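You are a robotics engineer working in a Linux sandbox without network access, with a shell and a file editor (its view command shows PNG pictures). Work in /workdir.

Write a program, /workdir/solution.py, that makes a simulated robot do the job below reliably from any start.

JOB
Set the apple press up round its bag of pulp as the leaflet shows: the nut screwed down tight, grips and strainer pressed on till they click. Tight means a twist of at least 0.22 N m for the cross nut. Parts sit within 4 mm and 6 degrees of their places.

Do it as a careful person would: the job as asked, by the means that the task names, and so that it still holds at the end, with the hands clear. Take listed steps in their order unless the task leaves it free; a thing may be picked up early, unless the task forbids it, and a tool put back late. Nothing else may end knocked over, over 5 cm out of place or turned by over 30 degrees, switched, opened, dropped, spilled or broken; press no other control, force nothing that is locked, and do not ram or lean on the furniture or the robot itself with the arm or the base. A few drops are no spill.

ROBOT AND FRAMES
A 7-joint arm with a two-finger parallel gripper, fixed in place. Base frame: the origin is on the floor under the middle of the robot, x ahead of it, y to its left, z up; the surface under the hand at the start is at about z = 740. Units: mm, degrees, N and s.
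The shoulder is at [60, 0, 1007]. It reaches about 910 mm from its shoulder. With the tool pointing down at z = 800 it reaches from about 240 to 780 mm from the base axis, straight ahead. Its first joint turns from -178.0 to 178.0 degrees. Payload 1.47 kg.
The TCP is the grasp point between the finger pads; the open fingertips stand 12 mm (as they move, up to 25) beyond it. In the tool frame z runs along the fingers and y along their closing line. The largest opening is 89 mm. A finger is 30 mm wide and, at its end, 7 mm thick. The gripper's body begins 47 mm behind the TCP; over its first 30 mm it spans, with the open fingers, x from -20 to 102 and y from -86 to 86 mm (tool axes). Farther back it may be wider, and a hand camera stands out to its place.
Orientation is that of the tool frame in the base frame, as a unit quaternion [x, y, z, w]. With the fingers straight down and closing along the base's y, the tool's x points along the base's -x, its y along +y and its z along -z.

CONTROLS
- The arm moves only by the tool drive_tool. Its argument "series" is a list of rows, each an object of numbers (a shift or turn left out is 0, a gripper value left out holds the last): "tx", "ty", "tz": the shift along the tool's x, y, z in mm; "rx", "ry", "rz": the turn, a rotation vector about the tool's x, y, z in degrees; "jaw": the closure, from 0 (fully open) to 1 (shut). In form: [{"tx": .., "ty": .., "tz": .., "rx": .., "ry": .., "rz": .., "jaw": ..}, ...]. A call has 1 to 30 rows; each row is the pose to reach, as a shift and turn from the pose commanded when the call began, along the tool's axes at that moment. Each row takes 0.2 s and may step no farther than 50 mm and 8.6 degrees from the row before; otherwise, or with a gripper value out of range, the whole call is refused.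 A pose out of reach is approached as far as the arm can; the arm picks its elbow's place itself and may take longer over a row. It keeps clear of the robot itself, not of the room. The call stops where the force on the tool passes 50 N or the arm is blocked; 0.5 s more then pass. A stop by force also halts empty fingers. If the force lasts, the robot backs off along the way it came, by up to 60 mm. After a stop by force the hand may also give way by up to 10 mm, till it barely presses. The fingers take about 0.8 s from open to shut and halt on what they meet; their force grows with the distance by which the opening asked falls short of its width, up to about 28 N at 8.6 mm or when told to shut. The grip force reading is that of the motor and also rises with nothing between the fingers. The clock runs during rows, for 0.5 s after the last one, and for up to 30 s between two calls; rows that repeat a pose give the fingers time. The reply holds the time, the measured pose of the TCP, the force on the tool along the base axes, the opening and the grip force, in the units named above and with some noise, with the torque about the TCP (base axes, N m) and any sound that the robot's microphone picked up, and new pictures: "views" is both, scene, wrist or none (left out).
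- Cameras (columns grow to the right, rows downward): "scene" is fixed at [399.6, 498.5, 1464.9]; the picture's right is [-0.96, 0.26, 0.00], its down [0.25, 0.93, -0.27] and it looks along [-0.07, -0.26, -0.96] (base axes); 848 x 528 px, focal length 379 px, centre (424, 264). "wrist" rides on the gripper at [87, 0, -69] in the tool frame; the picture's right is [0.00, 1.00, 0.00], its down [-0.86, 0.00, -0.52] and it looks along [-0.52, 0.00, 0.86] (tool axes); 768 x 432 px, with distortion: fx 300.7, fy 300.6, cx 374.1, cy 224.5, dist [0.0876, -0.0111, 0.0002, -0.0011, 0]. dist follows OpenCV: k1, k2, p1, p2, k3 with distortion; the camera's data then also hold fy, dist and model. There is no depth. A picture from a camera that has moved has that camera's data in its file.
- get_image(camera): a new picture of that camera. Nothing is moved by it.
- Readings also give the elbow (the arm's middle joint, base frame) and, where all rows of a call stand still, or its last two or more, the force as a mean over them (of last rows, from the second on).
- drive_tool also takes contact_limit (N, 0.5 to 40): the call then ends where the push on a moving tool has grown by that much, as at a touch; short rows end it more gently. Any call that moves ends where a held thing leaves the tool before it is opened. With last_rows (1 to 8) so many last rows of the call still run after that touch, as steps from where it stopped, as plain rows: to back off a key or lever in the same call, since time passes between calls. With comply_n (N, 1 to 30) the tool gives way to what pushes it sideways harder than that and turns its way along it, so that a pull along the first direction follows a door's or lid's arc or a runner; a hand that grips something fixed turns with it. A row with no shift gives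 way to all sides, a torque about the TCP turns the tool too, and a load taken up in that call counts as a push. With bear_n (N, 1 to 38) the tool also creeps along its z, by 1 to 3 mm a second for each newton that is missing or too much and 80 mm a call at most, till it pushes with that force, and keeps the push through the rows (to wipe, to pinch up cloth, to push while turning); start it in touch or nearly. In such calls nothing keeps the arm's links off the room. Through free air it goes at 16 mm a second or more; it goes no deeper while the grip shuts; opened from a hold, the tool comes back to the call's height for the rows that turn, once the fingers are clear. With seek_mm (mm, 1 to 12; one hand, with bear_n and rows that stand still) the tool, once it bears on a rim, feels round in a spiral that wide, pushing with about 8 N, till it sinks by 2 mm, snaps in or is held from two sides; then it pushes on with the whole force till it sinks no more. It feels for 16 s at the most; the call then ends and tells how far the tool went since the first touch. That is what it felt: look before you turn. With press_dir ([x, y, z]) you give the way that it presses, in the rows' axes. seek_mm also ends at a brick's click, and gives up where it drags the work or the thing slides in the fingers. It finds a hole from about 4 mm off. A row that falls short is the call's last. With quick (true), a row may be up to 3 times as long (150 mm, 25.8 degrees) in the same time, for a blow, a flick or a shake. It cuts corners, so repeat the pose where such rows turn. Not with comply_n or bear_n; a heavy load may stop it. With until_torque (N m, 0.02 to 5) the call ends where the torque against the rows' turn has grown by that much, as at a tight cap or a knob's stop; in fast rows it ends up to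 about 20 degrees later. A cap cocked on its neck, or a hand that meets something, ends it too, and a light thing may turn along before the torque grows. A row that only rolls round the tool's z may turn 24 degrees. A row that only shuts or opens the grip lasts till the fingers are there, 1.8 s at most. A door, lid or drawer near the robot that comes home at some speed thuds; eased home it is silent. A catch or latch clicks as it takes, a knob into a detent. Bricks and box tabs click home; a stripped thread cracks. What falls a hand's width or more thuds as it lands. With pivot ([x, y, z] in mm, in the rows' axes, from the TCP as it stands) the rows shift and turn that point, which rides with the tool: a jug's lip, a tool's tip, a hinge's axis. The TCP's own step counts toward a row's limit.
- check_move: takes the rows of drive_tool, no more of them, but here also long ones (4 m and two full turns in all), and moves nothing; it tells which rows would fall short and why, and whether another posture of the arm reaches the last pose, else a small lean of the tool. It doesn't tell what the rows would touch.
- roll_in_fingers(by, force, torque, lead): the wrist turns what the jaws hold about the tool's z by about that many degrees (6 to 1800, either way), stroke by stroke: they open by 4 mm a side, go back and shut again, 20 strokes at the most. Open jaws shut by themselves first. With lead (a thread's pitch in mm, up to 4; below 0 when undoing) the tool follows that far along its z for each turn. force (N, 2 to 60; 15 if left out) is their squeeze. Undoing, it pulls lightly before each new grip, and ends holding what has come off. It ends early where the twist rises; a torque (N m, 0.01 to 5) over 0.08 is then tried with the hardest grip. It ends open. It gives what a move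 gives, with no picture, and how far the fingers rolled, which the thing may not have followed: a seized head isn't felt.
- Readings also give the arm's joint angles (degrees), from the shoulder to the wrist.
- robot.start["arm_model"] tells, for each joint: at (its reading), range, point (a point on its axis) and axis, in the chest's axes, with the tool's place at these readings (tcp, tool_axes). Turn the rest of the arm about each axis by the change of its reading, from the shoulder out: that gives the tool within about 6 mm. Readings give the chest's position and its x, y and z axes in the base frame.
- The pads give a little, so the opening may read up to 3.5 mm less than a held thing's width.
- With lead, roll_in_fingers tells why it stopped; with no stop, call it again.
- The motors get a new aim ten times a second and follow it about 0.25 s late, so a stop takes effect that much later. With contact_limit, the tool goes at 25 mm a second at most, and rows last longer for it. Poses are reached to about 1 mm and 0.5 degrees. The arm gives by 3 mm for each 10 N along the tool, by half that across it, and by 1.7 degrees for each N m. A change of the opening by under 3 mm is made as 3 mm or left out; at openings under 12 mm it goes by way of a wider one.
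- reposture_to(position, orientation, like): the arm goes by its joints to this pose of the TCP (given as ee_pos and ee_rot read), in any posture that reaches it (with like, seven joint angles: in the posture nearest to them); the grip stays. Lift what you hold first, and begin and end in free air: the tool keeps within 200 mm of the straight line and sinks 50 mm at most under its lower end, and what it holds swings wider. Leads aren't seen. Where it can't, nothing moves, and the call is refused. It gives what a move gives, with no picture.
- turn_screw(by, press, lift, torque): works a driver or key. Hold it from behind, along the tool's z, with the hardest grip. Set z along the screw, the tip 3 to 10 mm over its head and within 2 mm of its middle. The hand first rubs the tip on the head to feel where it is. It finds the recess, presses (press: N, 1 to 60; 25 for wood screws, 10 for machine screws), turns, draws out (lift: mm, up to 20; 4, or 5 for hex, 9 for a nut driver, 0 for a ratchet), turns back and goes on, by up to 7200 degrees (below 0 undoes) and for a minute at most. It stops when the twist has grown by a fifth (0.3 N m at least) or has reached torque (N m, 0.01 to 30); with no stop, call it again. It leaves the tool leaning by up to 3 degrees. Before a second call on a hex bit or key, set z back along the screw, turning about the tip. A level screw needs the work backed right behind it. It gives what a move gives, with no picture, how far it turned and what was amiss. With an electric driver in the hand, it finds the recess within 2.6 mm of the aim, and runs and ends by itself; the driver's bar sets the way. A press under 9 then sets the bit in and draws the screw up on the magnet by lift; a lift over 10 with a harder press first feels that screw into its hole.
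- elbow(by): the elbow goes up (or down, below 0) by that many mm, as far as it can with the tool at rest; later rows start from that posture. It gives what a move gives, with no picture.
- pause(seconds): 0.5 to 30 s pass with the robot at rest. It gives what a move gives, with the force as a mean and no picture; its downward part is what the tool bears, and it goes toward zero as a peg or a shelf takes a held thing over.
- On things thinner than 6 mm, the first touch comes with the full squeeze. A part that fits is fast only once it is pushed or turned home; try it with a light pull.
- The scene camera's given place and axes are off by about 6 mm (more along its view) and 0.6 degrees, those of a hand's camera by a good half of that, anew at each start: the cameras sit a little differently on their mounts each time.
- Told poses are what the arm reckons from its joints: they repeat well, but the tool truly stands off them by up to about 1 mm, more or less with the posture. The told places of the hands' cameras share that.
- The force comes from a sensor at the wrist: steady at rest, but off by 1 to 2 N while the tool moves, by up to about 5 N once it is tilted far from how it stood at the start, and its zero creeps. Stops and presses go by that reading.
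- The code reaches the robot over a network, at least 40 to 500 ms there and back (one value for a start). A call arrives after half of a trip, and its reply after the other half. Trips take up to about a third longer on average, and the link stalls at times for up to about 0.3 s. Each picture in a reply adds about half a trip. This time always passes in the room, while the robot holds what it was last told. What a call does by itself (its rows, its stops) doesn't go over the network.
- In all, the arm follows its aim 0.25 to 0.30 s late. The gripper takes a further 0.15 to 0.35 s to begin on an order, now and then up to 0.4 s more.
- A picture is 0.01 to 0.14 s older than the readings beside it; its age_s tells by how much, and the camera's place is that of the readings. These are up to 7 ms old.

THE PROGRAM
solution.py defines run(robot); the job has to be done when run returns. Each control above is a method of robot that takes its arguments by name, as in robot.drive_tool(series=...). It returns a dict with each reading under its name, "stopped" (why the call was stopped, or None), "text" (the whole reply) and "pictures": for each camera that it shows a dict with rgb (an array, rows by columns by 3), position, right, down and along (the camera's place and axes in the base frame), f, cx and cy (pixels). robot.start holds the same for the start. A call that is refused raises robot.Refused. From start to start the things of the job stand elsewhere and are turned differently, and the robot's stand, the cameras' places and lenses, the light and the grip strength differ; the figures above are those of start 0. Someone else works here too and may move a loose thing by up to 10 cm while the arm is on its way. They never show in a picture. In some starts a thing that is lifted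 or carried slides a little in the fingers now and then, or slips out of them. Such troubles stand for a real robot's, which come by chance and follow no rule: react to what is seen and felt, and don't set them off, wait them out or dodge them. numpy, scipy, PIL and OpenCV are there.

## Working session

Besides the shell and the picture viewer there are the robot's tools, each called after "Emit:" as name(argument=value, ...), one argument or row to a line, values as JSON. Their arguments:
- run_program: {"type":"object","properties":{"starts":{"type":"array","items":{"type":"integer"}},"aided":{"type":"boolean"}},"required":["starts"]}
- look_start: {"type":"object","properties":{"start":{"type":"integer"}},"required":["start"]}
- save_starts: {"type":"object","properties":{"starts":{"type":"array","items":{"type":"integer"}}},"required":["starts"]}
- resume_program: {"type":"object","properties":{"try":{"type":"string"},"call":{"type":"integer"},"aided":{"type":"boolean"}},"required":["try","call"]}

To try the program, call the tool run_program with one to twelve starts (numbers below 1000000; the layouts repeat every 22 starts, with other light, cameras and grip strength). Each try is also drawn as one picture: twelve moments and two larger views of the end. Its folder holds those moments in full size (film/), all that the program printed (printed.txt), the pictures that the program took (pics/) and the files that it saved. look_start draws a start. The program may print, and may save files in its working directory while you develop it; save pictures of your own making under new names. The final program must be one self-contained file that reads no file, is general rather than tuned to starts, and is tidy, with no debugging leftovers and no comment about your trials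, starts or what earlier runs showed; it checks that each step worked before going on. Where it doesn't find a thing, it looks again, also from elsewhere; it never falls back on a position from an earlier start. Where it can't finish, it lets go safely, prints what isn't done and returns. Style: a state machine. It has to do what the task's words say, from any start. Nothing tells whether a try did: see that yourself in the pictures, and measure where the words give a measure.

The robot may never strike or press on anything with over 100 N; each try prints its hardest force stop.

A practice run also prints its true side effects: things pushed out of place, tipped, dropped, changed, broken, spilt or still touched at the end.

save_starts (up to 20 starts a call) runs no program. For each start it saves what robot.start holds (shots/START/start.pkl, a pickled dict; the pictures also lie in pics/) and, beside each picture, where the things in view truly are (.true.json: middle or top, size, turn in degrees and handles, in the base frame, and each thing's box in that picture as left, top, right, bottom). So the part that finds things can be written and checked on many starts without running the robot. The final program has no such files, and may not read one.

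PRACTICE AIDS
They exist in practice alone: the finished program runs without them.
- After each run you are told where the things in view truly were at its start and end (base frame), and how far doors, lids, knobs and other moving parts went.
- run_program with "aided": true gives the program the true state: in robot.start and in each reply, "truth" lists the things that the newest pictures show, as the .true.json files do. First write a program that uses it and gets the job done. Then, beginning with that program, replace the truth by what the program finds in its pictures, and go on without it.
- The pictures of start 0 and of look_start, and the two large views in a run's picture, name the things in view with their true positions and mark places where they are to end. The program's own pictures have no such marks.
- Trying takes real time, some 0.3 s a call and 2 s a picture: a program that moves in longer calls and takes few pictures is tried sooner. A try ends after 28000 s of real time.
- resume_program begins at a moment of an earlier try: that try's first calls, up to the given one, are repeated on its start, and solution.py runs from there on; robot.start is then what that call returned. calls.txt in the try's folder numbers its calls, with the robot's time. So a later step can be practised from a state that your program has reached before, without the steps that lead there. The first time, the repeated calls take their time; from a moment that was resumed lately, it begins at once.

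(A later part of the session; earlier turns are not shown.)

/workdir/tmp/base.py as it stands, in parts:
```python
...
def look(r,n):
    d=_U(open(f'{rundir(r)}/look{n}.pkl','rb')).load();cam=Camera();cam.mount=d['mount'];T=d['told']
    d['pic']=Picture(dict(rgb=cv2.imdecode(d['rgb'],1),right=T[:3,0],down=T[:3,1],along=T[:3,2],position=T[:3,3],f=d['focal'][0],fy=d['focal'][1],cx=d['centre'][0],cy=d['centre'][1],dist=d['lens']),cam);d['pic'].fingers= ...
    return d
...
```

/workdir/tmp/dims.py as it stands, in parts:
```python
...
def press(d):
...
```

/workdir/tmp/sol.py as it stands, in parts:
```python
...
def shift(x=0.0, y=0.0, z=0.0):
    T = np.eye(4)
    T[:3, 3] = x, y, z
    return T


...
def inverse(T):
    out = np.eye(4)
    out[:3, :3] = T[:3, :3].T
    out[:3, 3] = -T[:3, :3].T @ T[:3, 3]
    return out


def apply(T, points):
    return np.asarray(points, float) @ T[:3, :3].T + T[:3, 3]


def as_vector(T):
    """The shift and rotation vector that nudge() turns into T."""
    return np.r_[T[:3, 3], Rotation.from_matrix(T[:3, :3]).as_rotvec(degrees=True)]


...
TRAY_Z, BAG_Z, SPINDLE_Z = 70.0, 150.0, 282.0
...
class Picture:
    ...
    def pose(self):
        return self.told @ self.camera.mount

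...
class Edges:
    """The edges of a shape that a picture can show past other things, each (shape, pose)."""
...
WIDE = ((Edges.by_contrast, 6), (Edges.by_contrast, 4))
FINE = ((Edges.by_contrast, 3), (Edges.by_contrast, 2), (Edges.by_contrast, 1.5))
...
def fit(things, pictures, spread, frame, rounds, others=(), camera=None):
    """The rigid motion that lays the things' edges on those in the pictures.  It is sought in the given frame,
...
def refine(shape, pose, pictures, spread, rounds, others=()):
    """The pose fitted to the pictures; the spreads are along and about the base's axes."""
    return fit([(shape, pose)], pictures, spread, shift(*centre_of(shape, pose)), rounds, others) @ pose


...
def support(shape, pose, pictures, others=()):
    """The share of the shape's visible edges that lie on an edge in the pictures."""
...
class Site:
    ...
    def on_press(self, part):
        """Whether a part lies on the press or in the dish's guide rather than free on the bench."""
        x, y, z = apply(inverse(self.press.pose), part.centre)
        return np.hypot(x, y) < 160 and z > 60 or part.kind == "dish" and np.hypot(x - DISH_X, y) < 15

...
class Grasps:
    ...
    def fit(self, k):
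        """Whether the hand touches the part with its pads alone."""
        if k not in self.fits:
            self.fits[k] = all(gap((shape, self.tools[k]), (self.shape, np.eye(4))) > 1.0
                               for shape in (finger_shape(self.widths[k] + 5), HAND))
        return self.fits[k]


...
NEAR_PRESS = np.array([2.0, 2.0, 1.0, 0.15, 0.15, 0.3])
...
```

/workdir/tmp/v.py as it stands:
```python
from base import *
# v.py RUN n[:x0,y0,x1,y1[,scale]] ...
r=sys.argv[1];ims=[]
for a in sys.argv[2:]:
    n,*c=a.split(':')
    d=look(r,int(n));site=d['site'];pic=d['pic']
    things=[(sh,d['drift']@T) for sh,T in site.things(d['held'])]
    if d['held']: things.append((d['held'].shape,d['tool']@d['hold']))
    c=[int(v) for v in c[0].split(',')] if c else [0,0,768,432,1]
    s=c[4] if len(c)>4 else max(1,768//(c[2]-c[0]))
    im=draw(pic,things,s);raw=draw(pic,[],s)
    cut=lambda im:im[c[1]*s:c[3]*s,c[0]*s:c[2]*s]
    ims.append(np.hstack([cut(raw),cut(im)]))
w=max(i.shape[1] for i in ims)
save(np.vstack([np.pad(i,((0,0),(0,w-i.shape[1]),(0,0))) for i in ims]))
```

View /workdir/tmp/a.png

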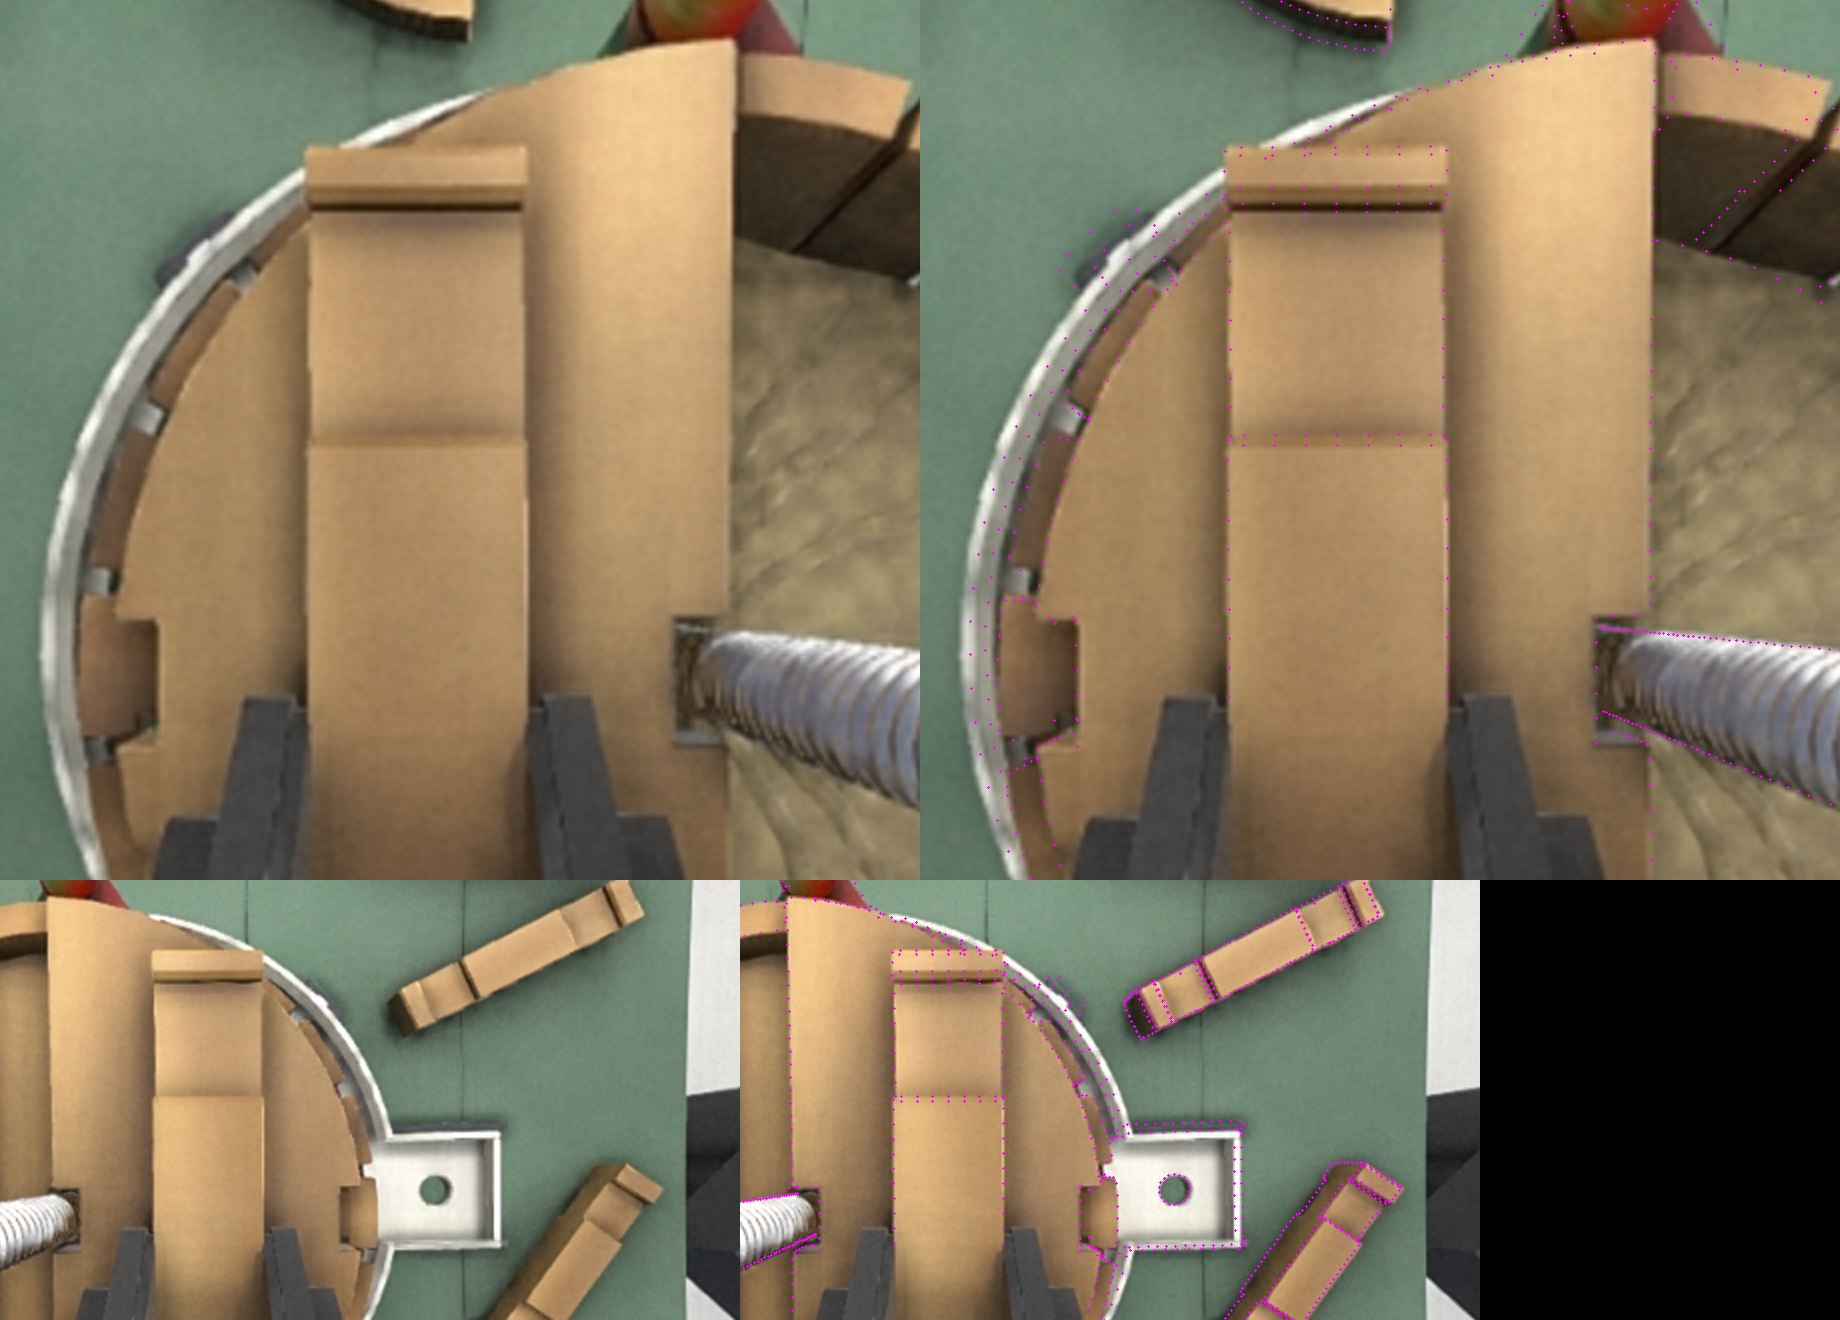

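```bash
cd /workdir/tmp; cat > t3.py <<'E'
from base import *
r=sys.argv[1]
for n in map(int,sys.argv[2:]):
    d=look(r,n);site=d['site'];pic=d['pic'];P=site.press.pose
    held=[(d['held'].shape,d['tool']@d['hold'])] if d['held'] else []
    loose=[tuple(t) for t in site.loose if site.on_press(t) and t is not d['held']]
    site.spindle.pose=P
    fr=P@shift(z=BAG_Z)
    drift=fit([tuple(site.press),tuple(site.spindle)],[pic],NEAR_PRESS,fr,WIDE+FINE,[*site.fitted,*held,*loose])
    dall=fit(site.assembly,[pic],NEAR_PRESS,fr,WIDE[1:]+FINE,[*held,*loose])
    out=f'{n} held={d["held"].kind if d["held"] else None} cam {apply(inverse(P),pic.pose[:3,3]).round()} drift(press only) {as_vector(inverse(fr)@drift@fr)} all {as_vector(inverse(fr)@dall@fr)}'
    for t in site.fitted[:2]:
        others=[(sh,drift@T) for sh,T in site.assembly if sh is not t.shape]+held+loose
        used=as_vector(inverse(P)@t.pose@inverse(t.seat))[[0,1,5]]
        c=[]
        for dx,dy in itertools.product((-1.5,0,1.5),repeat=2):
            q=refine(t.shape,drift@P@shift(dx,dy)@t.seat,[pic],(3,3,0,0,0,2),WIDE[1:]+FINE+FINE,others);c.append((support(t.shape,q,[pic],others),as_vector(inverse(drift@P)@q@inverse(t.seat))[[0,1,5]]))
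        s,v=max(c,key=lambda p:p[0])
        out+=f'\n     {t.kind} used {used} best {s:.2f} {v} n={len(Edges(pic,t.shape,drift@t.pose,others).points)}'
    print(out,flush=True)
E
export OMP_NUM_THREADS=1; (python3 t3.py 027_start79 106 128 145 152 236 249 266 273 354 375 > o1.txt &  python3 t3.py 027_start86 110 165 180 195 272 291 342 > o2.txt; wait); cat o1.txt o2.txt
```

```text
106 held=None cam [  1. 179. 350.] drift(press only) [-0.4   0.22 -0.39 -0.01 -0.01  0.13] all [-0.29 -0.4  -0.65  0.03 -0.01 -0.03]
     green half used [ 1.58  1.   -0.23] best 0.67 [ 1.76  0.41 -0.05] n=232
     red half used [-1.37  0.65 -0.11] best 0.71 [-0.82  0.34 -0.47] n=230
128 held=None cam [  2. -36. 350.] drift(press only) [-0.02 -0.99  0.75 -0.03 -0.04 -0.39] all [ 0.08  0.83 -2.54 -0.02 -0.08  0.13]
     green half used [1.62 0.51 0.43] best 0.62 [0.31 2.77 0.64] n=269
     red half used [-0.81  0.32 -0.87] best 0.64 [0.62 2.93 0.28] n=254
145 held=half plate cam [ 48.  -9. 345.] drift(press only) [ 1.1  -0.95  0.71  0.   -0.02 -0.03] all [-0.49  0.07 -1.62  0.19 -0.03  0.3 ]
     green half used [1.35 0.43 0.43] best 0.59 [-0.85  2.29 -0.03] n=26
     red half used [-0.68  0.61 -0.66] best 0.62 [-1.15  2.8   0.44] n=294
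152 held=half plate cam [ 39. -10. 339.] drift(press only) [ 0.9  -1.08  0.83 -0.01  0.01 -0.02] all [-0.43  0.16 -1.37  0.09 -0.06  0.28]
     green half used [1.35 0.43 0.43] best 0.67 [-0.89  1.59  0.16] n=110
     red half used [-0.68  0.61 -0.66] best 0.60 [-0.34  2.47 -0.13] n=242
236 held=half plate cam [ 47. 128. 292.] drift(press only) [ 0.39  0.24 -0.46 -0.06 -0.08  0.14] all [ 0.37 -0.29 -0.51  0.01 -0.11  0.38]
     green half used [ 1.29  0.58 -0.13] best 0.55 [ 0.17  0.22 -0.34] n=282
     red half used [-0.68  0.61 -0.66] best 0.63 [-0.57  0.35  0.1 ] n=384
249 held=None cam [ 37. 131. 320.] drift(press only) [-0.1  -0.65 -0.76 -0.01  0.   -0.09] all [ 0.53 -0.16 -0.62  0.02 -0.02  0.4 ]
     green half used [ 0.23  0.65 -0.57] best 0.70 [0.91 1.07 0.02] n=365
     red half used [-0.68  0.61 -0.66] best 0.69 [-0.05  0.9   0.17] n=373
266 held=half plate cam [-49. -11. 343.] drift(press only) [ 0.43 -0.61 -0.7   0.05 -0.1  -0.06] all [ 0.78  0.15 -0.86  0.17  0.08  0.32]
     green half used [ 0.27  0.66 -0.47] best 0.70 [0.25 1.48 0.21] n=180
     red half used [-0.68  0.61 -0.66] best 0.60 [-0.45  1.68  0.82] n=26
273 held=half plate cam [-38. -12. 338.] drift(press only) [ 0.48 -0.24 -0.74  0.08 -0.12 -0.06] all [ 0.79  0.39 -0.83  0.21 -0.03  0.27]
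     green half used [ 0.27  0.66 -0.47] best 0.78 [0.41 1.4  0.33] n=154
     red half used [-0.68  0.61 -0.66] best 0.74 [-0.42  1.46 -0.07] n=88
354 held=half plate cam [-47. 126. 293.] drift(press only) [-0.39  0.63  0.37  0.02 -0.07  0.22] all [ 0.14  0.   -0.13  0.01  0.01  0.29]
     green half used [ 0.27  0.66 -0.47] best 0.64 [ 0.22  0.62 -0.22] n=225
     red half used [-0.78  0.95 -0.42] best 0.63 [0.57 0.57 0.31] n=286
375 held=None cam [-38. 131. 322.] drift(press only) [-0.35 -0.67 -0.46 -0.01 -0.01 -0.05] all [-0.03 -0.05 -0.19  0.01 -0.07  0.16]
     green half used [ 0.27  0.66 -0.47] best 0.68 [0.91 1.18 0.02] n=243
     red half used [-0.21  0.71  0.15] best 0.68 [0.03 1.17 0.26] n=374
110 held=None cam [  1. 186. 325.] drift(press only) [-0.19  0.23 -0.48 -0.04 -0.05  0.17] all [ 0.07  0.54 -0.08 -0.09 -0.06  0.06]
     green half used [ 0.11  1.37 -0.68] best 0.73 [ 1.01  1.15 -0.62] n=330
     red half used [0.58 0.15 0.35] best 0.74 [0.75 0.47 0.08] n=314
165 held=None cam [  -1. -206.  195.] drift(press only) [-0.5   0.87 -0.4  -0.01 -0.03 -0.  ] all [-0.38  1.62  0.25 -0.11 -0.1  -0.07]
     green half used [1.52 2.59 0.25] best 0.63 [1.6  3.31 0.18] n=213
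     red half used [ 0.6   0.59 -0.14] best 0.66 [ 0.38  2.45 -0.33] n=238
180 held=half plate cam [ 45. 118. 279.] drift(press only) [-0.43 -0.02 -1.1  -0.04 -0.08  0.04] all [-0.54 -0.12 -0.44 -0.05 -0.09 -0.12]
     green half used [1.57 2.77 0.3 ] best 0.62 [0.57 0.45 0.05] n=262
     red half used [ 0.77  0.31 -0.21] best 0.68 [-0.2  -0.11 -0.03] n=330
195 held=half plate cam [ 34. 119. 276.] drift(press only) [-0.36 -0.19 -1.25 -0.04 -0.09  0.03] all [-0.61 -0.15 -0.57 -0.02 -0.12  0.08]
     green half used [1.57 2.77 0.3 ] best 0.62 [0.63 0.38 0.03] n=281
     red half used [ 0.77  0.31 -0.21] best 0.67 [-0.2  -0.27 -0.09] n=357
272 held=half plate cam [ 47.  -7. 325.] drift(press only) [ 0.8  -0.66  0.82  0.04 -0.09  0.  ] all [-1.29  0.5  -1.17  0.29 -0.15 -0.02]
     green half used [1.57 2.77 0.3 ] best 0.57 [-1.08  2.17  0.15] n=16
     red half used [ 0.77  0.31 -0.21] best 0.57 [-1.08  2.88  0.59] n=293
291 held=None cam [ 36. -12. 358.] drift(press only) [ 0.61 -0.82  0.52  0.04 -0.14 -0.09] all [-1.06  0.28 -1.33  0.29  0.01 -0.15]
     green half used [1.33 0.37 0.49] best 0.74 [-0.85  1.47  0.47] n=233
     red half used [ 0.77  0.31 -0.21] best 0.64 [0.14 2.12 0.01] n=329
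342 held=None cam [-40. -14. 359.] drift(press only) [-1.49 -0.53  0.3   0.01  0.04 -0.07] all [-0.35  0.29 -0.86  0.25 -0.14  0.19]
     green half used [1.39 0.44 0.48] best 0.73 [1.68 1.61 0.3 ] n=206
     red half used [ 0.77  0.31 -0.21] best 0.77 [1.87 1.48 0.25] n=249
```

```bash
cd /workdir; ./lg 027_start78 488 496 400; cd tmp; OMP_NUM_THREADS=1 python3 v.py 027_start78 496:250,100,500,330,3 508:250,180,500,400,3
```

```text
inspect #491: | look 492 | press [-1.0 0.5 -1.4 0.1 -0.0 0.2] | placed 0.64 [-1.2 0.2 0.4 0.2 0.0 -0.0]
plan #492: | plan grip fit it 3.14 [747.9 15.5 752.3] [3.8 -0.0 25.6] [0.94 -0.34]
approach #492: | look 496 | seen 0.82 [0.24 0.17 0.01]
grasp #496: | grasp 24.00 24.00 [-0.79 -0.04 0.22 0.20 -0.07 0.19] [-1.00 0.50 0.40]
```

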